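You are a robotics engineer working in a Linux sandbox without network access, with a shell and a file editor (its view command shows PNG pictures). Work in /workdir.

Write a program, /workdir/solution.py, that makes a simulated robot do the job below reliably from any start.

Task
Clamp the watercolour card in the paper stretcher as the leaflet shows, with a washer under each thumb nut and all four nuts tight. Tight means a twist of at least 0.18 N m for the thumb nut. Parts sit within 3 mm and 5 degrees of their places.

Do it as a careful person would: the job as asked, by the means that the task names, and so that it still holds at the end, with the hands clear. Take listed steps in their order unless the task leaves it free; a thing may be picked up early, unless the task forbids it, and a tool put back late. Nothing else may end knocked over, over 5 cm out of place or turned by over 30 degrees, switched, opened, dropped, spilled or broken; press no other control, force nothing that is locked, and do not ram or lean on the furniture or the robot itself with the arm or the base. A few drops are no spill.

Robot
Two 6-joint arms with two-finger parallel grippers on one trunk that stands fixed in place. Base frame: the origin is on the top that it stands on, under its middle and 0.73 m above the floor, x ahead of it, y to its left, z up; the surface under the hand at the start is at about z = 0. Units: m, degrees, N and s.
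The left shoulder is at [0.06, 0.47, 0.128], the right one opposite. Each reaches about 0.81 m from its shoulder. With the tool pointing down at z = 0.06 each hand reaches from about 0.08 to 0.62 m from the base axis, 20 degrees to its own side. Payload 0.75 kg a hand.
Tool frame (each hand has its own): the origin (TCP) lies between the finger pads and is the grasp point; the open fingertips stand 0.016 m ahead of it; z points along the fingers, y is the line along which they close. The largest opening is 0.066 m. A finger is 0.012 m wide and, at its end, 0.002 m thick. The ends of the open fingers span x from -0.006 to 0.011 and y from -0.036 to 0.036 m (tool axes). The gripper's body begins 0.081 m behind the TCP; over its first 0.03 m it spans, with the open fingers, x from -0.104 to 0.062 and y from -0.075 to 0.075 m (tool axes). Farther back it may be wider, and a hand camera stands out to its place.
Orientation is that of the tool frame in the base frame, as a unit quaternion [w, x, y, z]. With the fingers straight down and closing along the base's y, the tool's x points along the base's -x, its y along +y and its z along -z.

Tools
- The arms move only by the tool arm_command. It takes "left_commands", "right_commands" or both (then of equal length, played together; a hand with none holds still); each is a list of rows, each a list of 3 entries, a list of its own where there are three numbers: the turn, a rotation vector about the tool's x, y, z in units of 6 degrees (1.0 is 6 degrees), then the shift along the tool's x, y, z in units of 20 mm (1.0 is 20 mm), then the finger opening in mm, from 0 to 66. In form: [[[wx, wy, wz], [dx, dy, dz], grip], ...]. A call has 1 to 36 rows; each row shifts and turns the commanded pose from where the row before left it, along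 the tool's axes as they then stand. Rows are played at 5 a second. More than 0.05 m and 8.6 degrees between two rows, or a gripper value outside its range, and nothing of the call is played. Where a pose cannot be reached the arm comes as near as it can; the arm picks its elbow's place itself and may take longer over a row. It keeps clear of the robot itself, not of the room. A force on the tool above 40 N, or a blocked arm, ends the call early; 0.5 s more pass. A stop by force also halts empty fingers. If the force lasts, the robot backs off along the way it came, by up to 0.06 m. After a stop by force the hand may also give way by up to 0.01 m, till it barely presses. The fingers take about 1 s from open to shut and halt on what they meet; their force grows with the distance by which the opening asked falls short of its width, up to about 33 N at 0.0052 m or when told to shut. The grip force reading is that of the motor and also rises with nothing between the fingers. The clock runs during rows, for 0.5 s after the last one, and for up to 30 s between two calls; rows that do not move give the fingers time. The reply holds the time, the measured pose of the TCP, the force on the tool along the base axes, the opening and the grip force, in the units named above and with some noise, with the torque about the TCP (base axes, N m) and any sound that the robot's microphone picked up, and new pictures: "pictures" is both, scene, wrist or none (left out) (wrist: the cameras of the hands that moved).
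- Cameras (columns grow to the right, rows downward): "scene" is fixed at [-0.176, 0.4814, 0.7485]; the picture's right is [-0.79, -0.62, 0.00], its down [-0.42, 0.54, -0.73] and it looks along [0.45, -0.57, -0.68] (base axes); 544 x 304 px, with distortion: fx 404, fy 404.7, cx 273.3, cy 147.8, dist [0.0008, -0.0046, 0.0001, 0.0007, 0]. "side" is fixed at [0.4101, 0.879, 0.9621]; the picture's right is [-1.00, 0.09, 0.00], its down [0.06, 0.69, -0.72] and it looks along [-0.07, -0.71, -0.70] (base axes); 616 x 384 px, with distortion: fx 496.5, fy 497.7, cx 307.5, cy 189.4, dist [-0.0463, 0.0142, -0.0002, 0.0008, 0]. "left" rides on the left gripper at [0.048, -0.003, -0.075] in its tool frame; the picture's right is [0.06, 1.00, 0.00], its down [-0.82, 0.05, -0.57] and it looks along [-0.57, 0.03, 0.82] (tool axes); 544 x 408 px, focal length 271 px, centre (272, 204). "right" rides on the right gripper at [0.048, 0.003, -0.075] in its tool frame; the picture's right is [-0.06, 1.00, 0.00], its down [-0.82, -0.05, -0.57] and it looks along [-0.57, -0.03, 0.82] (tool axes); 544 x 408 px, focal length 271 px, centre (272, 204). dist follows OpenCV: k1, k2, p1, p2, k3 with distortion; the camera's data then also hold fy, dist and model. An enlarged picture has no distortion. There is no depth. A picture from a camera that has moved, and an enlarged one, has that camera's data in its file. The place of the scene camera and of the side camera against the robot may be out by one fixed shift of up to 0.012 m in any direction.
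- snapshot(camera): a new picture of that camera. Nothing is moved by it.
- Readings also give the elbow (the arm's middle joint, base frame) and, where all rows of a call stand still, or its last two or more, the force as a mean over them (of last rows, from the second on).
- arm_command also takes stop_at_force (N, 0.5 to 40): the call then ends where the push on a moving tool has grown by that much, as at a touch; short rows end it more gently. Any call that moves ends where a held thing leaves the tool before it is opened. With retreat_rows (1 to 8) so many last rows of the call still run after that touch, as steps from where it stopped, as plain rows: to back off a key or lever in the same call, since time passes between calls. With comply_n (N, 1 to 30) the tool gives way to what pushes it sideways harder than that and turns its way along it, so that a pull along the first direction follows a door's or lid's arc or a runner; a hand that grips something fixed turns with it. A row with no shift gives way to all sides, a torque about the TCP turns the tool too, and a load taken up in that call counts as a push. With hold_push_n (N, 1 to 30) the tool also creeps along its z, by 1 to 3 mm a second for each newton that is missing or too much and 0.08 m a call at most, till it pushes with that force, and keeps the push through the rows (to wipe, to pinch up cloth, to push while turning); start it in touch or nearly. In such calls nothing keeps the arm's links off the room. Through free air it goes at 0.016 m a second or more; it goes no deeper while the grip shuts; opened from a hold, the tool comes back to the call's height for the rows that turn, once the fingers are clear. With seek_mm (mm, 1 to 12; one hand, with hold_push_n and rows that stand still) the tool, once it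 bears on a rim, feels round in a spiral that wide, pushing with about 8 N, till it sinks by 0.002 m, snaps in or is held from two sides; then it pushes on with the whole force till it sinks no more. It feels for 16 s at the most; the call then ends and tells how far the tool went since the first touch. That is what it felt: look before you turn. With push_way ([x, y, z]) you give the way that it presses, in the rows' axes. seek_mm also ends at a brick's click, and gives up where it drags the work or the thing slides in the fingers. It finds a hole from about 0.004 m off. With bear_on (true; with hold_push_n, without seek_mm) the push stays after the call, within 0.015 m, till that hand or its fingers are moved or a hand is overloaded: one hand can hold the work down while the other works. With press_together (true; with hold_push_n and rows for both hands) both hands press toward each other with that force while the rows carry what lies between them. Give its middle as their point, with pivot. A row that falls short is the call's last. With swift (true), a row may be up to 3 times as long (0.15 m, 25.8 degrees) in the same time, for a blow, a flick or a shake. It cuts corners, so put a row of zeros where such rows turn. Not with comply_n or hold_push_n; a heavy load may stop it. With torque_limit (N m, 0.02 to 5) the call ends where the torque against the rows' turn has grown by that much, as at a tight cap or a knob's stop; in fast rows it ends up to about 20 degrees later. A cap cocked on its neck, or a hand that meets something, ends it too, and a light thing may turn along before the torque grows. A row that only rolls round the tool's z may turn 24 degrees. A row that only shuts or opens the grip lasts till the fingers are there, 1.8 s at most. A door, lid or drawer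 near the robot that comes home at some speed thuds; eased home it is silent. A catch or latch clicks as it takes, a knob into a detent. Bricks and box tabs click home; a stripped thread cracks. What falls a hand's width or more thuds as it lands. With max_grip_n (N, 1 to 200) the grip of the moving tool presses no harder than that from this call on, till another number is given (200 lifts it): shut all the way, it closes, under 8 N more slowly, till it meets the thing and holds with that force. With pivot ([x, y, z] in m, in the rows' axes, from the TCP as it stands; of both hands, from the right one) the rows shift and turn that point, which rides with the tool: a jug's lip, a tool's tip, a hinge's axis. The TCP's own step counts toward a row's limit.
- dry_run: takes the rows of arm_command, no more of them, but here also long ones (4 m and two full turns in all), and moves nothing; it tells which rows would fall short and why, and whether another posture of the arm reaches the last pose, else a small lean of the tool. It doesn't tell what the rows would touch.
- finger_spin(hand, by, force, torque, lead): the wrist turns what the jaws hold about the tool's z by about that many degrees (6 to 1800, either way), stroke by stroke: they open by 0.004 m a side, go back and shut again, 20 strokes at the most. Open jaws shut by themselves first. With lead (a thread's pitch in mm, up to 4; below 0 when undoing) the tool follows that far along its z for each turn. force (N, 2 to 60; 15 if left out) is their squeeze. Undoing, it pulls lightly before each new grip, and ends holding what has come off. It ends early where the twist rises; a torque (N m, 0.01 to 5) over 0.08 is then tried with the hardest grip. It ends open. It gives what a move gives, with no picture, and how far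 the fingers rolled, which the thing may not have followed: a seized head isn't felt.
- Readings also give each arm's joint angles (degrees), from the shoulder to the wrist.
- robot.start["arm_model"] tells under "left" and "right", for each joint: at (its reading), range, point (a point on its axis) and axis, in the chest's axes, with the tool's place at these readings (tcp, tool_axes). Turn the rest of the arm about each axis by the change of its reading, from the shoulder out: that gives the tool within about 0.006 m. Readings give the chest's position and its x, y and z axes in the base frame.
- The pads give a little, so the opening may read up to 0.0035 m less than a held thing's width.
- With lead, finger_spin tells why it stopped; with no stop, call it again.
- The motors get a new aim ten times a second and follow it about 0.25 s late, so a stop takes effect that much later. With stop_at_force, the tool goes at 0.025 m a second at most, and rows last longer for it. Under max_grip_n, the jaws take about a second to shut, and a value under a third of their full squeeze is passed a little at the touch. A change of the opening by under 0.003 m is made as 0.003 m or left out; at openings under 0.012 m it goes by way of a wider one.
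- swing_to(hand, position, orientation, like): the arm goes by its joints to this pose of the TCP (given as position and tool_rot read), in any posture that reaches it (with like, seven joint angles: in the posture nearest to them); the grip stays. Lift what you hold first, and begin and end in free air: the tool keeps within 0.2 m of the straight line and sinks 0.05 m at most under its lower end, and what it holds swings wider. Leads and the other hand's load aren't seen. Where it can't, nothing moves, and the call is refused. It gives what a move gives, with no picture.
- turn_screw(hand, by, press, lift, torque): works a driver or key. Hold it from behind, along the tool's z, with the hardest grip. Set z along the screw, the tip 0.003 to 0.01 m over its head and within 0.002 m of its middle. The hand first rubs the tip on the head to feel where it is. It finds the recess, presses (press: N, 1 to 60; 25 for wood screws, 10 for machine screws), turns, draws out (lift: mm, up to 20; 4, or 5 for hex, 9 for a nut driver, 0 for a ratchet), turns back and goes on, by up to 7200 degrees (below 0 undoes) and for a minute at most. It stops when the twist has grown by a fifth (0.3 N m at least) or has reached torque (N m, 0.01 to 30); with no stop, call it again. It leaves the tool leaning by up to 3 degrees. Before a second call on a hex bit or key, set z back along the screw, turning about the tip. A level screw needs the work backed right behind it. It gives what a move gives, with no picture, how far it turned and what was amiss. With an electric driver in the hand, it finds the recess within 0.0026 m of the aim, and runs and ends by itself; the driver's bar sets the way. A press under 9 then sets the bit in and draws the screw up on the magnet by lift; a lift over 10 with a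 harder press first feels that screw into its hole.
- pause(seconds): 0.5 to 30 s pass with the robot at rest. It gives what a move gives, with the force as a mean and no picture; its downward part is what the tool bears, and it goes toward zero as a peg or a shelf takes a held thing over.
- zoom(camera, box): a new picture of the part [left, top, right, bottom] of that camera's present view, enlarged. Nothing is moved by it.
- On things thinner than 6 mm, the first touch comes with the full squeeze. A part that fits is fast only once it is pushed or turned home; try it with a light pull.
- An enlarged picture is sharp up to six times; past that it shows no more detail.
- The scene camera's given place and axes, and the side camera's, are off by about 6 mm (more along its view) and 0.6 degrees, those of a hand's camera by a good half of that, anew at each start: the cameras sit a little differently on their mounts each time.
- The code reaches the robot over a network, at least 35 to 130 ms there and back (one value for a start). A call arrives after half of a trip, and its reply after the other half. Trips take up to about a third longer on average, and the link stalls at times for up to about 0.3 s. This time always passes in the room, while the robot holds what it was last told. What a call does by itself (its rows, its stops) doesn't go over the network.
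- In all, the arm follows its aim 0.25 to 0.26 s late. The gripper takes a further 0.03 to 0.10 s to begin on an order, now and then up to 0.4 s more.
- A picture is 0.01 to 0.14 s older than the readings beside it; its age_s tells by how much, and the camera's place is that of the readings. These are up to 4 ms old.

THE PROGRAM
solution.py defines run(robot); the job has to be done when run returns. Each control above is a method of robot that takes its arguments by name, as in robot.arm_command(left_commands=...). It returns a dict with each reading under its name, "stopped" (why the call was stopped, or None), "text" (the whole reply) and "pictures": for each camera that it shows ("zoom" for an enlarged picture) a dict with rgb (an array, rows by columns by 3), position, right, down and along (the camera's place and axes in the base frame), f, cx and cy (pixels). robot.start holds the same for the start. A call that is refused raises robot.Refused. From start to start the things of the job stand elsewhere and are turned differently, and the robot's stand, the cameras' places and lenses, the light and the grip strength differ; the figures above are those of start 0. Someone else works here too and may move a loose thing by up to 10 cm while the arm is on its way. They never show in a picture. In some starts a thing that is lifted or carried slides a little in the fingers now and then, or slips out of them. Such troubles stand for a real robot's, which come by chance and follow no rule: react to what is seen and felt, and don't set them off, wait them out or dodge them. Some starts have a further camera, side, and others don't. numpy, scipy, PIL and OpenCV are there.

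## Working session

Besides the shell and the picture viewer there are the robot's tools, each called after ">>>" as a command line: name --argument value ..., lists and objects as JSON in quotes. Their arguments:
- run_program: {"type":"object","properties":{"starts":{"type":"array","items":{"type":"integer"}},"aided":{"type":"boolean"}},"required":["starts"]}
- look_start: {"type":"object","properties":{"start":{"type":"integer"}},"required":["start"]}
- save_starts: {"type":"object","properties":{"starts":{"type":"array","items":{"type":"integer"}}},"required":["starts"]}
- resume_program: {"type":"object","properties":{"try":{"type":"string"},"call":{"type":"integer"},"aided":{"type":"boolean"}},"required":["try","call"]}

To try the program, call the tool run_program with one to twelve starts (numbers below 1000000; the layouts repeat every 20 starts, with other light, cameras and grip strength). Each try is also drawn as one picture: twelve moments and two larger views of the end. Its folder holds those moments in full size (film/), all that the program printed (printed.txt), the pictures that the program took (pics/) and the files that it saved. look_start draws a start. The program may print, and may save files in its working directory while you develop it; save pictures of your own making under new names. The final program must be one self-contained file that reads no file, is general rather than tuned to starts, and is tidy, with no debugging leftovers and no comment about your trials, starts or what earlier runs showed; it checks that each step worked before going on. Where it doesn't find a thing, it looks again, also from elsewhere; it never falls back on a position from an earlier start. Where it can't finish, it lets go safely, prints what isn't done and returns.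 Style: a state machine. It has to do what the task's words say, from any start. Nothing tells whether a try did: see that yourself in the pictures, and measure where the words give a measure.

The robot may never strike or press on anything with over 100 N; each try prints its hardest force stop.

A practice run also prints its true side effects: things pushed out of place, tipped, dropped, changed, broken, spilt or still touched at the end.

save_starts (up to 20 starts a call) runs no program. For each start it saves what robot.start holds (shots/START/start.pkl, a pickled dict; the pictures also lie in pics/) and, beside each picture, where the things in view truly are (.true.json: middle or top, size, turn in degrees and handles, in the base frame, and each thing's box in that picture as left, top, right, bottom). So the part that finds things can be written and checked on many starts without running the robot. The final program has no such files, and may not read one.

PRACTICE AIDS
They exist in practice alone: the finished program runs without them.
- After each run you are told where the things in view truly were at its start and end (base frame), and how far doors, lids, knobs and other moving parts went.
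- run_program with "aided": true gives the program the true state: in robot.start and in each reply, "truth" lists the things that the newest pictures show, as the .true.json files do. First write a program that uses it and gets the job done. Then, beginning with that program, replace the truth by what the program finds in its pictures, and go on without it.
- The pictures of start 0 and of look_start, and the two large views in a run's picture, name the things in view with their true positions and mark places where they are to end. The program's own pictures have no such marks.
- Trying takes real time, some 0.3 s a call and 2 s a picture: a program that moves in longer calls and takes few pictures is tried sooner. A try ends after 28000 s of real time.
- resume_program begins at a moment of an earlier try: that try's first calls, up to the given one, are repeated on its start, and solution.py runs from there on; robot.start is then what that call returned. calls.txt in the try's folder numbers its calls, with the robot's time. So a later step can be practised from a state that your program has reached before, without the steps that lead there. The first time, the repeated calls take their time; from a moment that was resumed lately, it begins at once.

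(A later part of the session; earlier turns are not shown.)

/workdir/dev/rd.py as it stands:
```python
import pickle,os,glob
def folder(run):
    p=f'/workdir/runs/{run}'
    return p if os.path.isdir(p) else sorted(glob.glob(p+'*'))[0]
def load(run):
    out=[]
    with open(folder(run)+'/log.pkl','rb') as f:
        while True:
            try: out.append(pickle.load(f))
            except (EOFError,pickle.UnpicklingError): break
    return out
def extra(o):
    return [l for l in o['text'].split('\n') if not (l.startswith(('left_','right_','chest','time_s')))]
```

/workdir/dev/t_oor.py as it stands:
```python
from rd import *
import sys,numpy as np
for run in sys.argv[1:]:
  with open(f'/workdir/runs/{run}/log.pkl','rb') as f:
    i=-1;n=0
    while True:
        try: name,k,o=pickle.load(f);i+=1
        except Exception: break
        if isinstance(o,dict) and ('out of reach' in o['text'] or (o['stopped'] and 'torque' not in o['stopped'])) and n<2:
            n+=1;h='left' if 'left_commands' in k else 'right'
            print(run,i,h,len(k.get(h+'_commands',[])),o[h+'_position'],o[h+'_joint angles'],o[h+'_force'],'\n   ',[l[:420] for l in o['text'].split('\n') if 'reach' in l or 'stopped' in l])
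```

```bash
cd /workdir; for k in 129 101 135 134 139 144 145 156; do echo == $k; grep -n "TROUBLE\|FAULT\|^END" runs/031_start$k/out.txt | cut -c1-120; done; grep -n "candidate thumb\|inspect thumb\|SHOVE\|touch\|dragged\|move .*" runs/031_start144/out.txt | tail -42 | cut -c1-150
```

```text
== 129
850:END [] 0
== 101
448:TROUBLE the left arm was stopped on its way
761:TROUBLE there is no room for the hand as it holds the thumb nut
930:END [] 2
== 135
863:END [] 0
== 134
271:FAULT: laying it beside the stud [-0.04  0.07  0.01]
279:TROUBLE the washer is not at its place
288:TROUBLE a washer is not where it was seen
855:END [] 2
== 139
756:END [] 0
== 144
353:TROUBLE the washer is not where it should be in the fingers
374:TROUBLE the washer is not where it should be in the fingers
395:TROUBLE the washer is not where it should be in the fingers
416:TROUBLE the washer is not where it should be in the fingers
470:TROUBLE the right arm was stopped on its way
480:TROUBLE neither hand can get at the thumb nut
601:TROUBLE the left arm was stopped on its way
799:TROUBLE neither hand can get at the thumb nut
806:TROUBLE neither hand can get at the thumb nut
813:TROUBLE neither hand can get at the thumb nut
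816:END [('thumb nut', False)] 10
== 145
746:END [] 0
== 156
404:TROUBLE the right arm was stopped on its way
724:END [] 1
45:   touch [ 0.19 -0.36 -0.04  0.39  0.41 -4.27] [-0.9 -1.5  8.7]
46:   dragged [ 0.43 -0.45  0.18  0.27  1.91  3.98] [-1.5  1.2 15.3]
52:   touch [ 0.14 -0.23 -0.02  0.28 -0.05 -4.21] [-1.8 -0.2 13.1]
53:   dragged [ 0.54 -0.45  0.31  1.03  1.51  3.94] [-2.2  0.1 13.9]
62:   move right cost 4 seat 1 pitch 0 [ 3.   0.  13.5] [ 260.98 -148.12   44.03]
99:   move right cost 3 seat 0 pitch 0 [ 3.   0.  13.5] [ 425.03 -148.13   44.  ]
136:   move right cost 2 seat 1 pitch 0 [ 3.   0.  13.5] [ 342.22 -261.07   44.05]
172:   move right cost 4 seat 0 pitch 0 [ 3.   0.  13.5] [344.06 -35.35  44.11]
209:   move right cost 5 seat 1 pitch 4 [ 3.    0.   13.14] [261.15 -35.09  57.23]
243:   move right cost 19 seat 3 pitch 16 [ 3.   0.  14.1] [424.59 -34.1   57.21]
277:   move left cost 25 seat None pitch 0 [ 3.   0.  12.8] [298.04  12.67  15.76]
292:   move right cost 1 seat 0 pitch 0 [ 3.   0.  12.8] [ 260.05 -260.2    57.26]
326:   move left cost 26 seat None pitch 0 [ 3.   0.  12.8] [297.55  11.06  15.44]
341:   move right cost 1 seat 2 pitch 0 [ 3.   0.  12.8] [ 424.42 -261.99   56.98]
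363:   move right cost 2 seat 2 pitch 0 [ 3.   0.  12.8] [ 424.92 -262.47   57.22]
384:   move right cost 5 seat 2 pitch 0 [ 3.   0.  12.8] [ 424.58 -262.39   57.21]
405:   move right cost 5 seat 2 pitch 0 [ 3.   0.  12.8] [ 424.14 -262.47   57.03]
426:   move right cost 14 seat 2 pitch 8 [ 3.    0.   13.47] [ 424.51 -262.15   57.16]
458:   inspect thumb nut [485.88 -36.89  20.52] tilt 1 0.89 [0.92 0.92]
460:   move right cost 27 seat 1 pitch 10 [ 1.78  0.   10.96] [262.18 -35.07  70.15]
476:   inspect thumb nut [435.1  -37.24  24.79] tilt 92 0.05 [0. 0.]
477:   inspect thumb nut [517.75 -41.46   8.65] tilt 178 0.81 [0.9  0.72]
479:[436 t=1060 r=701 c=110] SHOVE 
484:   inspect thumb nut [ 490.79 -110.37   20.71] tilt 1 0.84 [0.89 0.89]
486:   move right cost 5 seat 1 pitch 10 [ 1.78  0.   10.96] [261.92 -35.55  70.22]
589:   inspect thumb nut [129.39 133.06   7.95] tilt 0 0.85 [0.89 0.87]
591:   move left cost 37 seat None pitch 20 [ 2.54  0.   10.85] [294.17  11.34  21.61]
605:   inspect thumb nut [153.69 177.04   7.99] tilt 1 0.83 [0.88 0.88]
607:   move left cost 32 seat None pitch 10 [ 1.78  0.   10.96] [294.17  11.34  21.61]
620:   inspect thumb nut [293.15  11.06  20.46] tilt 3 0.76 [0.84 0.91]
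622:   move right cost 1 seat 0 pitch 0 [ 1.  0. 11.] [ 260.51 -262.09   70.11]
692:   inspect thumb nut [202.05  88.12  29.42] tilt 4 0.05 [0.   0.09]
693:   inspect thumb nut [163.38 127.15   7.64] tilt 1 0.84 [0.91 0.94]
695:   move left cost 34 seat None pitch 10 [ 1.78  0.   10.96] [296.49   9.82  21.85]
708:   inspect thumb nut [295.31   9.46  20.53] tilt 0 0.82 [0.89 0.92]
710:   move right cost 1 seat 2 pitch 0 [ 1.  0. 11.] [ 423.99 -262.95   70.34]
796:   inspect thumb nut [516.97 -42.51   9.34] tilt 179 0.87 [0.92 0.85]
798:[857 t=1946 r=1304 c=158] SHOVE 
803:   inspect thumb nut [517.01 -41.87   8.86] tilt 178 0.75 [0.82 0.69]
805:[860 t=1968 r=1323 c=171] SHOVE 
810:   inspect thumb nut [517.58 -41.68   8.16] tilt 179 0.78 [0.71 0.86]
812:[863 t=1988 r=1343 c=186] SHOVE 
```

```bash
cd /workdir; sed -n 341,364p runs/031_start144/out.txt | cut -c1-170; echo ...; sed -n 456,481p runs/031_start144/out.txt | cut -c1-170; sed -n 596,603p runs/031_start144/out.txt | cut -c1-170; cd dev; python3 t_oor.py 031_start144 | cut -c1-250; sed -n 279,296p ../runs/031_start134/out.txt | cut -c1-150; ls ../runs/031_start144/pics | tr '\n' ' '
```

```text
   move right cost 1 seat 2 pitch 0 [ 3.   0.  12.8] [ 424.42 -261.99   56.98]
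[307 t=761 r=519 c=74] TAKE 
   check washer 0.83 0.62 [-0.3   0.07 -0.   -2.39  0.23 -0.43]     TRUE err [-1.3 -0.   0.3]  tilt 0/0 [0.314, 0.002, 0.014] #309
   check washer 0.79 0.63 [-0.04  0.01 -0.   -0.19  0.03 -0.4 ]     TRUE err [-1.5 -0.  -0.1]  tilt 0/0 [0.314, 0.002, 0.014] #310
   at grasp [ 0.27 -0.25 -0.14  0.39  0.18  2.18] [ 2.9  4.8 11.4]
   check washer 0.72 0.57 [-0.05 -0.16  0.   -0.07  0.21 -0.4 ]     TRUE err [-1.6  0.2 -0.5]  tilt 0/0 [0.314, 0.002, 0.014] #315
   shut gap 18.7
   grip washer 0.88 0.88 0.72 [-0.05 -0.08 -0.19 -4.43 -0.11  0.13] gap 18.7
   lifted TRUE err [-1.6  0.7 -0.7]  tilt 1/1 [0.314, 0.005, 0.035] #317
[317 t=781 r=532 c=75] SEAT 
   grip washer 0.47 0.84 0.73 [-0.04 -0.    0.03 -0.25 -0.04  0.56] gap 18.7
   grip washer 0.45 0.80 0.66 [ 0.05 -0.01 -0.03  0.    0.04 -0.01] gap 18.7
TROUBLE the washer is not where it should be in the fingers
[319 t=786 r=536 c=75] RECOVER 
   grip washer 0.74 0.79 0.69 [ 0.06  0.02 -0.02 -0.02  0.03  0.02] gap 18.7
   put down TRUE err [ 1.   0.7 -0.9]  tilt 0/0 [0.434, -0.338, 0.017] #323
[326 t=796 r=542 c=76] RELOCATE 
   refound base 0.79 0.66 1128 [-0.    0.   -0.27  1.03 -0.09  0.23]
[329 t=812 r=549 c=77] CHOOSE 
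[329 t=812 r=549 c=77] INSPECT washer [ 418. -328.   16.]
   inspect washer [ 418.32 -328.85   15.03] tilt 0 0.93 [0.95 0.96]
[331 t=823 r=553 c=78] PLAN 
   move right cost 2 seat 2 pitch 0 [ 3.   0.  12.8] [ 424.92 -262.47   57.22]
[331 t=823 r=553 c=78] TAKE 
...
[420 t=1000 r=661 c=90] CHOOSE 
[420 t=1000 r=661 c=90] INSPECT thumb nut [486. -38.  20.]
   inspect thumb nut [485.88 -36.89  20.52] tilt 1 0.89 [0.92 0.92]
[422 t=1008 r=666 c=92] PLAN 
   move right cost 27 seat 1 pitch 10 [ 1.78  0.   10.96] [262.18 -35.07  70.15]
[422 t=1008 r=666 c=92] TAKE 
   check thumb nut 0.91 0.82 [ 0.01 -0.02 -0.   -0.05 -0.01 -0.36]     TRUE err [-0.5  1.1  0.2]  tilt 0/0 [0.503, -0.047, 0.02] #423
   check thumb nut 0.92 0.83 [-0.04 -0.   -0.    0.13 -0.11 -0.15]     TRUE err [-0.4  1.   0. ]  tilt 0/0 [0.503, -0.047, 0.02] #425
   at grasp [-0.14 -0.17 -0.33  0.34 -0.65  0.44] [0.4 0.6 1.9]
   check thumb nut 0.92 0.84 [ 0.09 -0.07  0.   -0.01  0.18 -0.16]     TRUE err [-0.4  1.2 -0.1]  tilt 0/0 [0.503, -0.047, 0.02] #426
   shut gap 23.1
   grip thumb nut 0.96 0.97 0.93 [ 0.13 -0.15 -0.27 -0.29 -0.15 -0.84] gap 23.1
   lifted TRUE err [-0.3  0.9 -0.6]  tilt 1/1 [0.502, -0.049, 0.044] #428
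[428 t=1019 r=670 c=92] SEAT 
TROUBLE the right arm was stopped on its way
[429 t=1021 r=671 c=92] RECOVER 
[430 t=1022 r=672 c=92] RELOCATE 
   refound base 0.79 0.66 1127 [ 0.    0.    0.11 -0.05 -0.33  0.08]
[432 t=1033 r=677 c=94] CHOOSE 
[432 t=1033 r=677 c=94] INSPECT thumb nut [437. -37.  25.]
   inspect thumb nut [435.1  -37.24  24.79] tilt 92 0.05 [0. 0.]
   inspect thumb nut [517.75 -41.46   8.65] tilt 178 0.81 [0.9  0.72]
[436 t=1060 r=689 c=98] PLAN 
[436 t=1060 r=701 c=110] SHOVE 
TROUBLE neither hand can get at the thumb nut
[436 t=1060 r=701 c=110] RECOVER 
   check thumb nut 0.87 0.77 [ 0.11 -0.15  0.    0.24  0.11  0.31]     TRUE err [-0.   0.9 -0.2]  tilt 0/0 [0.145, 0.122, 0.008] #577
   shut gap 24.7
   grip thumb nut 0.90 0.86 0.83 [-0.23  0.76  0.41 -0.34  0.11 -0.11] gap 24.7
   lifted TRUE err [ 0.3  1.2 -0.6]  tilt 1/0 [0.146, 0.121, 0.038] #579
[579 t=1364 r=892 c=119] PUT_DOWN 
TROUBLE the left arm was stopped on its way
[580 t=1367 r=894 c=119] RECOVER 
[582 t=1369 r=895 c=119] CHOOSE 
031_start144 429 right 20 [0.4558, -0.0415, 0.1186] [49.9, 44.3, 0.0, 43.2, -7.8, 83.6, 10.8] [-3.4, -3.9, -2.0] 
    ['stopped in row 5 (right hand): the held thing left the tool; the commanded pose is now the measured one']
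031_start144 580 left 19 [0.2239, 0.0706, 0.0668] [64.4, 14.7, 0.0, 103.3, 9.0, 53.0, -51.6] [0.2, 1.1, -0.6] 
    ['stopped in row 9 (left hand): the held thing left the tool; the commanded pose is now the measured one']
TROUBLE the washer is not at its place
[297 t=666 r=452 c=59] RECOVER 
[297 t=666 r=452 c=59] RELOCATE 
   refound base 0.78 0.76 1067 [ 0.01  0.    0.05  1.11 -0.21  0.21]
[299 t=675 r=457 c=60] CHOOSE 
[299 t=675 r=457 c=60] INSPECT washer [276.  55.  54.]
   inspect washer [273.95  51.42  45.79] tilt 70 0.19 [0.21 0.1 ]
   inspect washer [310.63  14.4   47.8 ] tilt 0 0.31 [0.43 0.19]
   inspect washer [207.55  24.96  19.82] tilt 0 0.12 [0.17 0.07]
TROUBLE a washer is not where it was seen
[305 t=711 r=483 c=72] RECOVER 
[306 t=717 r=485 c=72] CHOOSE 
[306 t=717 r=485 c=72] SURVEY 
   candidate washer 0.87 0.17 [316.17 -15.22  57.29]
[314 t=737 r=512 c=86] CHOOSE 
[314 t=737 r=512 c=86] INSPECT washer [316. -15.  57.]
   inspect washer [319.79  -4.53  57.82] tilt 0 0.38 [0.69 0.07]
   inspect washer [316.92   9.94  37.62] tilt 0 0.85 [0.73 0.98]
000_left.json 000_left.png 000_right.json 000_right.png 000_scene.json 000_scene.png 000_side.json 000_side.png 005_left.json 005_left.png 007_left.json 007_left.png 009_left.json 009_left.png 010_left.json 010_left.png 012_left.json 012_left.png 013_left.json 013_left.png 015_left.json 015_left.png 016_left.json 016_left.png 018_left.json 018_left.png 019_left.json 019_left.png 024_right.json 024_right.png 028_right.json 028_right.png 030_right.json 030_right.png 031_right.json 031_right.png 033_right.json 033_right.png 034_right.json 034_right.png 036_right.json 036_right.png 037_right.json 037_right.png 039_right.json 039_right.png 040_right.json 040_right.png 042_right.json 042_right.png 044_right.json 044_right.png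 047_left.json 047_left.png 048_left.json 048_left.png 050_left.json 050_left.png 053_right.json 053_right.png 054_right.json 054_right.png 055_right.json 055_right.png 056_right.json 056_right.png 057_right.json 057_right.png 059_right.json 059_right.png 060_right.json 060_right.png 061_right.json 061_right.png 062_right.json 062_right.png 063_left.json 063_left.png 065_left.json 065_left.png 066_right.json 066_right.png 069_right.json 069_right.png 070_right.json 070_right.png 071_right.json 071_right.png 072_right.json 072_right.png 073_right.json 073_right.png 074_right.json 074_right.png 075_right.json 075_right.png 076_right.json 076_right.png 077_right.json 077_right.png 079_right.json 079_right.png 080_right.json 080_right.png 081_right.json 081_right.png 082_right.json 082_right.png 085_right.json 085_right.png 086_right.json 086_right.png 087_right.json 087_right.png 088_right.json 088_right.png 089_right.json 089_right.png 090_right.json 090_right.png 091_right.json 091_right.png 093_right.json 093_right.png 095_right.json 095_right.png 097_right.json 097_right.png 098_right.json 098_right.png 099_right.json 099_right.png 100_right.json 100_right.png 102_right.json 102_right.png 103_right.json 103_right.png 104_right.json 104_right.png 106_right.json 106_right.png 107_right.json 107_right.png 108_right.json 108_right.png 110_right.json 110_right.png 111_right.json 111_right.png 112_right.json 112_right.png 113_right.json 113_right.png 115_right.json 115_right.png 117_right.json 117_right.png 118_right.json 118_right.png 119_right.json 119_right.png 120_left.json 120_left.png 121_left.json 121_left.png 122_right.json 122_right.png 125_right.json 125_right.png 126_right.json 126_right.png 127_right.json 127_right.png 128_right.json 128_right.png 129_right.json 129_right.png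 130_right.json 130_right.png 131_right.json 131_right.png 132_right.json 132_right.png 133_right.json 133_right.png 137_right.json 137_right.png 139_right.json 139_right.png 140_right.json 140_right.png 141_right.json 141_right.png 142_right.json 142_right.png 144_right.json 144_right.png 145_right.json 145_right.png 147_right.json 147_right.png 148_right.json 148_right.png 149_right.json 149_right.png 150_right.json 150_right.png 151_left.json 151_left.png 152_left.json 152_left.png 154_right.json 154_right.png 156_right.json 156_right.png 157_right.json 157_right.png 158_right.json 158_right.png 159_right.json 159_right.png 160_right.json 160_right.png 161_right.json 161_right.png 162_right.json 162_right.png 163_right.json 163_right.png 164_right.json 164_right.png 165_right.json 165_right.png 170_right.json 170_right.png 171_right.json 171_right.png 172_right.json 172_right.png 173_right.json 173_right.png 174_right.json 174_right.png 176_right.json 176_right.png 177_right.json 177_right.png 178_right.json 178_right.png 180_right.json 180_right.png 181_right.json 181_right.png 182_right.json 182_right.png 183_right.json 183_right.png 184_left.json 184_left.png 185_left.json 185_left.png 186_right.json 186_right.png 189_right.json 189_right.png 190_right.json 190_right.png 191_right.json 191_right.png 192_right.json 192_right.png 193_right.json 193_right.png 194_right.json 194_right.png 195_right.json 195_right.png 196_right.json 196_right.png 197_right.json 197_right.png 198_right.json 198_right.png 199_right.json 199_right.png 200_right.json 200_right.png 201_right.json 201_right.png 205_right.json 205_right.png 206_right.json 206_right.png 208_right.json 208_right.png 209_right.json 209_right.png 210_right.json 210_right.png 211_right.json 211_right.png 212_right.json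 212_right.png 214_right.json 214_right.png 215_right.json 215_right.png 217_right.json 217_right.png 218_right.json 218_right.png 219_left.json 219_left.png 220_left.json 220_left.png 221_right.json 221_right.png 223_right.json 223_right.png 224_right.json 224_right.png 225_right.json 225_right.png 226_right.json 226_right.png 227_right.json 227_right.png 228_right.json 228_right.png 229_right.json 229_right.png 230_right.json 230_right.png 231_right.json 231_right.png 232_right.json 232_right.png 234_right.json 234_right.png 238_right.json 238_right.png 239_right.json 239_right.png 241_left.json 241_left.png 242_left.json 242_left.png 246_right.json 246_right.png 247_right.json 247_right.png 248_right.json 248_right.png 249_right.json 249_right.png 251_right.json 251_right.png 252_right.json 252_right.png 253_right.json 253_right.png 255_right.json 255_right.png 256_right.json 256_right.png 257_right.json 257_right.png 258_right.json 258_right.png 259_right.json 259_right.png 260_right.json 260_right.png 264_right.json 264_right.png 265_right.json 265_right.png 267_left.json 267_left.png 268_left.json 268_left.png 271_right.json 271_right.png 272_right.json 272_right.png 273_right.json 273_right.png 274_right.json 274_right.png 276_right.json 276_right.png 277_right.json 277_right.png 278_right.json 278_right.png 279_right.json 279_right.png 280_right.json 280_right.png 281_right.json 281_right.png 282_right.json 282_right.png 283_right.json 283_right.png 284_right.json 284_right.png 288_right.json 288_right.png 290_right.json 290_right.png 292_left.json 292_left.png 293_left.json 293_left.png 294_left.json 294_left.png 295_left.json 295_left.png 296_left.json 296_left.png 298_left.json 298_left.png 299_left.json 299_left.png 301_left.json 301_left.png 302_left.json 302_left.png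 306_left.json 306_left.png 307_left.json 307_left.png 309_right.json 309_right.png 310_right.json 310_right.png 311_right.json 311_right.png 312_right.json 312_right.png 313_right.json 313_right.png 314_right.json 314_right.png 315_right.json 315_right.png 317_right.json 317_right.png 318_right.json 318_right.png 320_right.json 320_right.png 321_right.json 321_right.png 322_right.json 322_right.png 323_right.json 323_right.png 324_right.json 324_right.png 325_right.json 325_right.png 326_right.json 326_right.png 327_right.json 327_right.png 331_right.json 331_right.png 332_right.json 332_right.png 334_left.json 334_left.png 335_left.json 335_left.png 336_left.json 336_left.png 338_left.json 338_left.png 339_left.json 339_left.png 340_left.json 340_left.png 342_left.json 342_left.png 343_left.json 343_left.png 344_left.json 344_left.png 345_left.json 345_left.png 346_left.json 346_left.png 347_left.json 347_left.png 351_left.json 351_left.png 352_left.json 352_left.png 354_right.json 354_right.png 355_right.json 355_right.png 356_right.json 356_right.png 358_right.json 358_right.png 359_right.json 359_right.png 360_right.json 360_right.png 361_right.json 361_right.png 363_right.json 363_right.png 364_right.json 364_right.png 365_right.json 365_right.png 367_right.json 367_right.png 368_right.json 368_right.png 369_right.json 369_right.png 374_right.json 374_right.png 375_right.json 375_right.png 376_right.json 376_right.png 378_right.json 378_right.png 379_right.json 379_right.png 380_right.json 380_right.png 381_right.json 381_right.png 382_right.json 382_right.png 383_right.json 383_right.png 384_right.json 384_right.png 385_right.json 385_right.png 386_right.json 386_right.png 388_right.json 388_right.png 389_right.json 389_right.png 391_right.json 391_right.png 392_right.json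 392_right.png 393_right.json 393_right.png 397_right.json 397_right.png 398_right.json 398_right.png 399_right.json 399_right.png 401_right.json 401_right.png 402_right.json 402_right.png 403_right.json 403_right.png 404_right.json 404_right.png 405_right.json 405_right.png 406_right.json 406_right.png 407_right.json 407_right.png 408_right.json 408_right.png 410_right.json 410_right.png 411_right.json 411_right.png 413_right.json 413_right.png 414_right.json 414_right.png 415_right.json 415_right.png 419_right.json 419_right.png 420_right.json 420_right.png 421_right.json 421_right.png 423_right.json 423_right.png 424_right.json 424_right.png 425_right.json 425_right.png 426_right.json 426_right.png 427_right.json 427_right.png 428_right.json 428_right.png 429_right.json 429_right.png 430_right.json 430_right.png 432_right.json 432_right.png 433_right.json 433_right.png 435_right.json 435_right.png 436_right.json 436_right.png 437_right.json 437_right.png 441_right.json 441_right.png 442_right.json 442_right.png 443_right.json 443_right.png 446_right.json 446_right.png 447_right.json 447_right.png 448_right.json 448_right.png 449_right.json 449_right.png 450_right.json 450_right.png 451_right.json 451_right.png 452_right.json 452_right.png 453_right.json 453_right.png 454_right.json 454_right.png 456_right.json 456_right.png 457_right.json 457_right.png 458_right.json 458_right.png 459_right.json 459_right.png 460_right.json 460_right.png 461_right.json 461_right.png 462_right.json 462_right.png 463_right.json 463_right.png 464_right.json 464_right.png 465_right.json 465_right.png 469_right.json 469_right.png 470_right.json 470_right.png 471_right.json 471_right.png 472_right.json 472_right.png 473_right.json 473_right.png 475_right.json 475_right.png 476_right.json 476_right.png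 477_right.json 477_right.png 479_right.json 479_right.png 480_right.json 480_right.png 482_right.json 482_right.png 483_right.json 483_right.png 484_right.json 484_right.png 485_right.json 485_right.png 486_right.json 486_right.png 487_right.json 487_right.png 490_right.json 490_right.png 491_right.json 491_right.png 492_right.json 492_right.png 493_right.json 493_right.png 494_right.json 494_right.png 495_right.json 495_right.png 496_right.json 496_right.png 498_right.json 498_right.png 499_right.json 499_right.png 500_right.json 500_right.png 501_right.json 501_right.png 502_right.json 502_right.png 503_right.json 503_right.png 504_right.json 504_right.png 505_right.json 505_right.png 506_right.json 506_right.png 507_right.json 507_right.png 508_right.json 508_right.png 509_right.json 509_right.png 510_right.json 510_right.png 511_right.json 511_right.png 512_right.json 512_right.png 513_right.json 513_right.png 514_right.json 514_right.png 515_right.json 515_right.png 516_right.json 516_right.png 517_right.json 517_right.png 518_right.json 518_right.png 519_right.json 519_right.png 520_right.json 520_right.png 521_right.json 521_right.png 522_right.json 522_right.png 523_right.json 523_right.png 524_right.json 524_right.png 525_right.json 525_right.png 526_right.json 526_right.png 527_right.json 527_right.png 528_right.json 528_right.png 530_right.json 530_right.png 531_right.json 531_right.png 532_right.json 532_right.png 533_right.json 533_right.png 537_right.json 537_right.png 538_right.json 538_right.png 540_right.json 540_right.png 541_right.json 541_right.png 548_right.json 548_right.png 549_right.json 549_right.png 556_right.json 556_right.png 558_right.json 558_right.png 559_right.json 559_right.png 566_right.json 566_right.png 567_right.json 567_right.png 574_right.json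 574_right.png 575_right.json 575_right.png 576_right.json 576_right.png 583_right.json 583_right.png 584_right.json 584_right.png 592_right.json 592_right.png 593_right.json 593_right.png 600_right.json 600_right.png 601_right.json 601_right.png 602_right.json 602_right.png 610_right.json 610_right.png 611_right.json 611_right.png 612_right.json 612_right.png 625_right.json 625_right.png 626_right.json 626_right.png 629_left.json 629_left.png 630_left.json 630_left.png 631_left.json 631_left.png 632_left.json 632_left.png 633_left.json 633_left.png 635_left.json 635_left.png 636_left.json 636_left.png 639_left.json 639_left.png 640_left.json 640_left.png 641_left.json 641_left.png 642_left.json 642_left.png 643_left.json 643_left.png 645_left.json 645_left.png 646_left.json 646_left.png 647_left.json 647_left.png 648_left.json 648_left.png 653_left.json 653_left.png 654_left.json 654_left.png 656_right.json 656_right.png 657_right.json 657_right.png 658_right.json 658_right.png 659_right.json 659_right.png 661_right.json 661_right.png 662_right.json 662_right.png 663_right.json 663_right.png 664_right.json 664_right.png 665_right.json 665_right.png 666_right.json 666_right.png 667_right.json 667_right.png 668_right.json 668_right.png 669_right.json 669_right.png 670_right.json 670_right.png 671_right.json 671_right.png 672_right.json 672_right.png 673_right.json 673_right.png 674_right.json 674_right.png 678_right.json 678_right.png 679_right.json 679_right.png 681_right.json 681_right.png 682_right.json 682_right.png 690_right.json 690_right.png 691_right.json 691_right.png 698_right.json 698_right.png 699_right.json 699_right.png 706_right.json 706_right.png 707_right.json 707_right.png 708_right.json 708_right.png 709_right.json 709_right.png 716_right.json 716_right.png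 717_right.json 717_right.png 718_right.json 718_right.png 725_right.json 725_right.png 726_right.json 726_right.png 734_right.json 734_right.png 735_right.json 735_right.png 742_right.json 742_right.png 743_right.json 743_right.png 751_right.json 751_right.png 752_right.json 752_right.png 753_right.json 753_right.png 754_right.json 754_right.png 765_right.json 765_right.png 766_right.json 766_right.png 768_left.json 768_left.png 770_left.json 770_left.png 771_left.json 771_left.png 772_left.json 772_left.png 773_left.json 773_left.png 774_left.json 774_left.png 775_left.json 775_left.png 776_left.json 776_left.png 778_left.json 778_left.png 779_left.json 779_left.png 780_left.json 780_left.png 781_left.json 781_left.png 785_left.json 785_left.png 786_left.json 786_left.png 788_right.json 788_right.png 789_right.json 789_right.png 790_right.json 790_right.png 791_right.json 791_right.png 792_right.json 792_right.png 793_right.json 793_right.png 795_right.json 795_right.png 796_right.json 796_right.png 797_right.json 797_right.png 798_right.json 798_right.png 799_right.json 799_right.png 800_right.json 800_right.png 801_right.json 801_right.png 802_right.json 802_right.png 803_right.json 803_right.png 804_right.json 804_right.png 805_right.json 805_right.png 807_right.json 807_right.png 808_right.json 808_right.png 809_right.json 809_right.png 810_right.json 810_right.png 811_right.json 811_right.png 812_right.json 812_right.png 813_right.json 813_right.png 814_right.json 814_right.png 815_right.json 815_right.png 816_right.json 816_right.png 817_right.json 817_right.png 818_right.json 818_right.png 819_right.json 819_right.png 820_right.json 820_right.png 821_right.json 821_right.png 825_right.json 825_right.png 826_right.json 826_right.png 828_right.json 828_right.png 829_right.json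 829_right.png 836_right.json 836_right.png 837_right.json 837_right.png 844_right.json 844_right.png 845_right.json 845_right.png 852_right.json 852_right.png 853_right.json 853_right.png 861_right.json 861_right.png 862_right.json 862_right.png 863_right.json 863_right.png 870_right.json 870_right.png 871_right.json 871_right.png 878_right.json 878_right.png 879_right.json 879_right.png 886_right.json 886_right.png 887_right.json 887_right.png 894_right.json 894_right.png 895_right.json 895_right.png 896_right.json 896_right.png 905_right.json 905_right.png 906_right.json 906_right.png 907_right.json 907_right.png 917_right.json 917_right.png 918_right.json 918_right.png 919_right.json 919_right.png 920_right.json 920_right.png 922_right.json 922_right.png 923_right.json 923_right.png 925_right.json 925_right.png 926_right.json 926_right.png 
```

```bash
cd /workdir; wc -l dev/src/*
```

```text
    65 dev/src/00_head.py
   100 dev/src/10_geometry.py
   204 dev/src/20_shapes.py
   251 dev/src/30_vision.py
   137 dev/src/40_kinematics.py
   238 dev/src/50_arm.py
    39 dev/src/55_room.py
   111 dev/src/58_parts.py
   140 dev/src/60_finding.py
   224 dev/src/70_cell.py
   238 dev/src/72_eyes.py
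   188 dev/src/75_plan.py
   230 dev/src/80_hands.py
   128 dev/src/82_card.py
   116 dev/src/85_nuts.py
   194 dev/src/90_job.py
  2603 total
```

```bash
cd /workdir; cat dev/src/55_room.py dev/src/58_parts.py
```

```text
# ---------------------------------------------------------------- what stands in the way

def solid(place, half, radius=0.0):
    """A box whose upright edges are rounded off by a radius, which adds to its size."""
    return inverse(place), np.array(half, float), radius


def clearance(solids, points, pads=0.0):
    """The least distance from the points to the solids; below zero where they overlap."""
    back, half, radius = (np.array(part) for part in zip(*solids))
    x, y, z = (np.abs(back[:, :3, :3] @ points.T + back[:, :3, 3:]) - half[..., None]).transpose(1, 0, 2)
    flat = np.sqrt(np.maximum(x, 0) ** 2 + np.maximum(y, 0) ** 2) + np.minimum(np.maximum(x, y), 0) - radius[:, None]
    outside = np.sqrt(np.maximum(flat, 0) ** 2 + np.maximum(z, 0) ** 2)
    return (outside + np.minimum(np.maximum(flat, z), 0) - pads).min()


def hand_solids(tool):
    return [solid(tool @ pose(centre), half) for centre, half in HAND_BOXES]


def surroundings(base, shoulders):
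    """Table, board and cleats, the robot's own posts, and the zones past the board's edges that the hands keep out of."""
    floor = base @ pose(-BASE_TOP * UP)
    return [solid(floor @ pose(-0.1 * UP), (2, 2, 0.1)),
            solid(floor, (*BOARD_HALF, BOARD_TOP)),
            solid(floor, (BASE_HALF[0] + 0.012, 0.021, BASE_TOP - 0.01)),
            solid(floor, (0.021, BASE_HALF[1] + 0.012, BASE_TOP - 0.01)),
            solid(floor @ pose((BOARD_HALF[0] + 0.02, 0, 0), about(LEFT, 35)) @ pose(0.1 * AHEAD), (0.1, 2, 0.4)),
            solid(floor @ pose(-(WALL + 0.1) * LEFT), (2, 0.1, 1)),
            solid(floor @ pose((BOARD_HALF[1] + 0.35) * LEFT), (BOARD_HALF[0], 0.3, 0.095)),
            solid(np.eye(4), (0, 0, 1), 0.06),
            *(solid(pose(shoulder), (0, 0, 0.1), 0.09) for shoulder in shoulders)]


def base_solids(base):
    return [solid(base @ pose(-BASE_TOP * UP), (*BASE_HALF, BASE_TOP)),
            *(solid(base @ pose(stud), (0, 0, STUD_HEIGHT), STUD_RADIUS) for stud in STUDS)]


# ---------------------------------------------------------------- the parts

class Grip:
    """A way to hold a part: its pose in the tool's frame, the width between the pads, and how awkward it is."""

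    def __init__(self, place, width, cost=0.0):
        self.place, self.width, self.cost = place, width, cost


def pinched(axes, point, at):
    """A part's pose in a tool that has these axes in the part's frame, with a point of the part at a spot."""
    return pose(np.subtract(at, axes.T @ point), axes.T)


def depth_for(reach, pitch):
    """How far behind the tips a point is held so that their lower corner reaches this far below it."""
    return (reach - TIP_WIDTH / 2 * abs(np.sin(np.radians(pitch)))) / np.cos(np.radians(pitch))


def bar_grips(span):
    """Grips on every face. In the better ones the fingertips stay well off the card, and the camera sees the bar's end."""
    grips = []
    for roll, pitch, offset, (short, cost) in product((0, 180, 90, -90), range(-40, 41, 10), np.linspace(-0.28, 0.28, 7) * span,
                                                      ((0.0055, 0), (0.009, 9), (0.003, 14))):
        width, height = (BAR_THICK, BAR_WIDTH) if roll % 180 else (BAR_WIDTH, BAR_THICK)
        at = (TIP_MIDDLE, 0, TIP - depth_for(height / 2 - short, pitch))
        grip = Grip(pinched(about(AHEAD, roll) @ leaning(0, pitch), offset * AHEAD, at), width,
                    cost + 0.15 * abs(pitch) + 200 * abs(offset))
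        grip.cost += 12 * (angle_between(apply(grip.place, (span + BAR_WIDTH) / 2 * AHEAD) - LENS, UP) > 69)
        grips.append(grip)
    return grips


def washer_grips():
    reach = WASHER_THICK / 2 + 0.0012
    return [Grip(pinched(leaning(0, pitch), (0, 0, 0), (TIP_MIDDLE, 0, TIP - depth_for(reach, pitch))),
                 2 * WASHER_RADIUS, 0.02 * pitch ** 2 + 0.2 * abs(pitch)) for pitch in range(-24, 25, 4)]


def nut_grips():
    head = (NUT_HEIGHT - NUT_HEAD) / 2 * UP
    return [Grip(pinched(leaning(0, pitch), head, (0.001 + 0.002 * abs(np.sin(np.radians(pitch))), 0, TIP - depth)),
                 2 * NUT_RADIUS, 0.1 * abs(pitch) + 1500 * (0.0075 - depth))
            for pitch in range(-180, 180, 5) for depth in (0.0075, 0.0055, 0.0035, 0.0015)]


def tipped(tilts):
    """Axes that lean by each of the tilts, in so many directions."""
    return [about(UP, 360 * step / count) @ about(AHEAD, tilt) for tilt, count in tilts for step in range(count)]


class Kind:
    """A sort of part: its looks and its bulk, how it may lie and be held, and where it belongs.

    Its mouths are the lower openings of its holes; its twins are the turns that leave it as it is;
    its drop is the height over its seat at which it is let go.
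    """

    def __init__(self, name, shape, half, radius, seats, distance, stances, grips=(), mouths=(), drop=0.0):
        self.name, self.shape, self.seats, self.distance = name, shape, seats, distance
        self.stances, self.mouths, self.drop = stances, np.array(mouths, float), drop
        self.grips = sorted(grips, key=lambda grip: grip.cost)
        self.half, self.radius = np.array(half, float), radius
        self.size = self.half + (radius, radius, 0)
        self.twins = np.array([pose(axes=about(UP, angle)) for angle in range(0, 360, 15 if radius else 180)])
        if radius:
            rim = [about(UP, angle)[:, 0] * radius for angle in range(0, 360, 30)]
        else:
            rim = [(x, y, 0) for x in np.linspace(-half[0], half[0], 25) for y in (-half[1], half[1])]
            rim += [(x, y, 0) for x in (-half[0], half[0]) for y in np.arange(-half[1], half[1], 0.01)]
        self.cloud = np.array([np.add(point, z * UP) for point in rim for z in (-half[2], half[2])])

    def solid(self, place):
        return solid(place, self.half, self.radius)


def bar_kind(name, span, colour, tabs, seats, distance):
    stances = [about(LEFT, pitch) @ about(AHEAD, roll)
               for rolls, pitches in (((0, 180), (0, 11, -11)), ((33, -33, 147, -147, 90, -90), (0,)))
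               for pitch in pitches for roll in rolls]
    return Kind(name, bar_shape(span, colour, tabs), ((span + BAR_WIDTH) / 2, BAR_WIDTH / 2, BAR_THICK / 2), 0,
                seats, distance, stances, bar_grips(span),
                [(side * span / 2, 0, (tabs - 1) * BAR_THICK / 4) for side in (-1, 1)])


CARD = Kind("card", slab_shape(CARD_HALF, CARD_THICK / 2, -CARD_THICK / 2, "white", 0.005),
            (*CARD_HALF, CARD_THICK / 2), 0, [pose(-CARD_THICK / 2 * UP)], 0.26, [np.eye(3)])
LONG_BAR = bar_kind("long bar", LONG_SPAN, "green", -1,
                    [pose((side * SHORT_SPAN / 2, 0, BAR_THICK / 2), about(UP, 90)) for side in (1, -1)], 0.2)
SHORT_BAR = bar_kind("short bar", SHORT_SPAN, "red", 1,
                     [pose((0, side * LONG_SPAN / 2, BAR_THICK / 2)) for side in (1, -1)], 0.18)
WASHER = Kind("washer", washer_shape(), (0, 0, WASHER_THICK / 2), WASHER_RADIUS,
              [pose(stud + (BAR_THICK + WASHER_THICK / 2) * UP) for stud in STUDS], 0.135,
              tipped([(0, 1), (25, 4), (70, 6)]), washer_grips(), [-WASHER_THICK / 2 * UP], 0.003)
NUT = Kind("thumb nut", nut_shape(), (0, 0, NUT_HEIGHT / 2), NUT_RADIUS,
           [pose(stud + (BAR_THICK + WASHER_THICK + NUT_HEIGHT / 2) * UP) for stud in STUDS], 0.14,
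           tipped([(0, 1), (180, 1), (35, 8), (90, 12), (145, 6)]), nut_grips(), [-NUT_HEIGHT / 2 * UP],
           THREAD_LENGTH)
KINDS = (CARD, LONG_BAR, SHORT_BAR, WASHER, NUT)


class Part:
    """One part: where it was last seen, and how far along it is."""

    def __init__(self, kind, place):
        self.kind, self.place = kind, place
        self.seat = None
        self.turned = self.tight = self.done = False
        self.setbacks = 0
```

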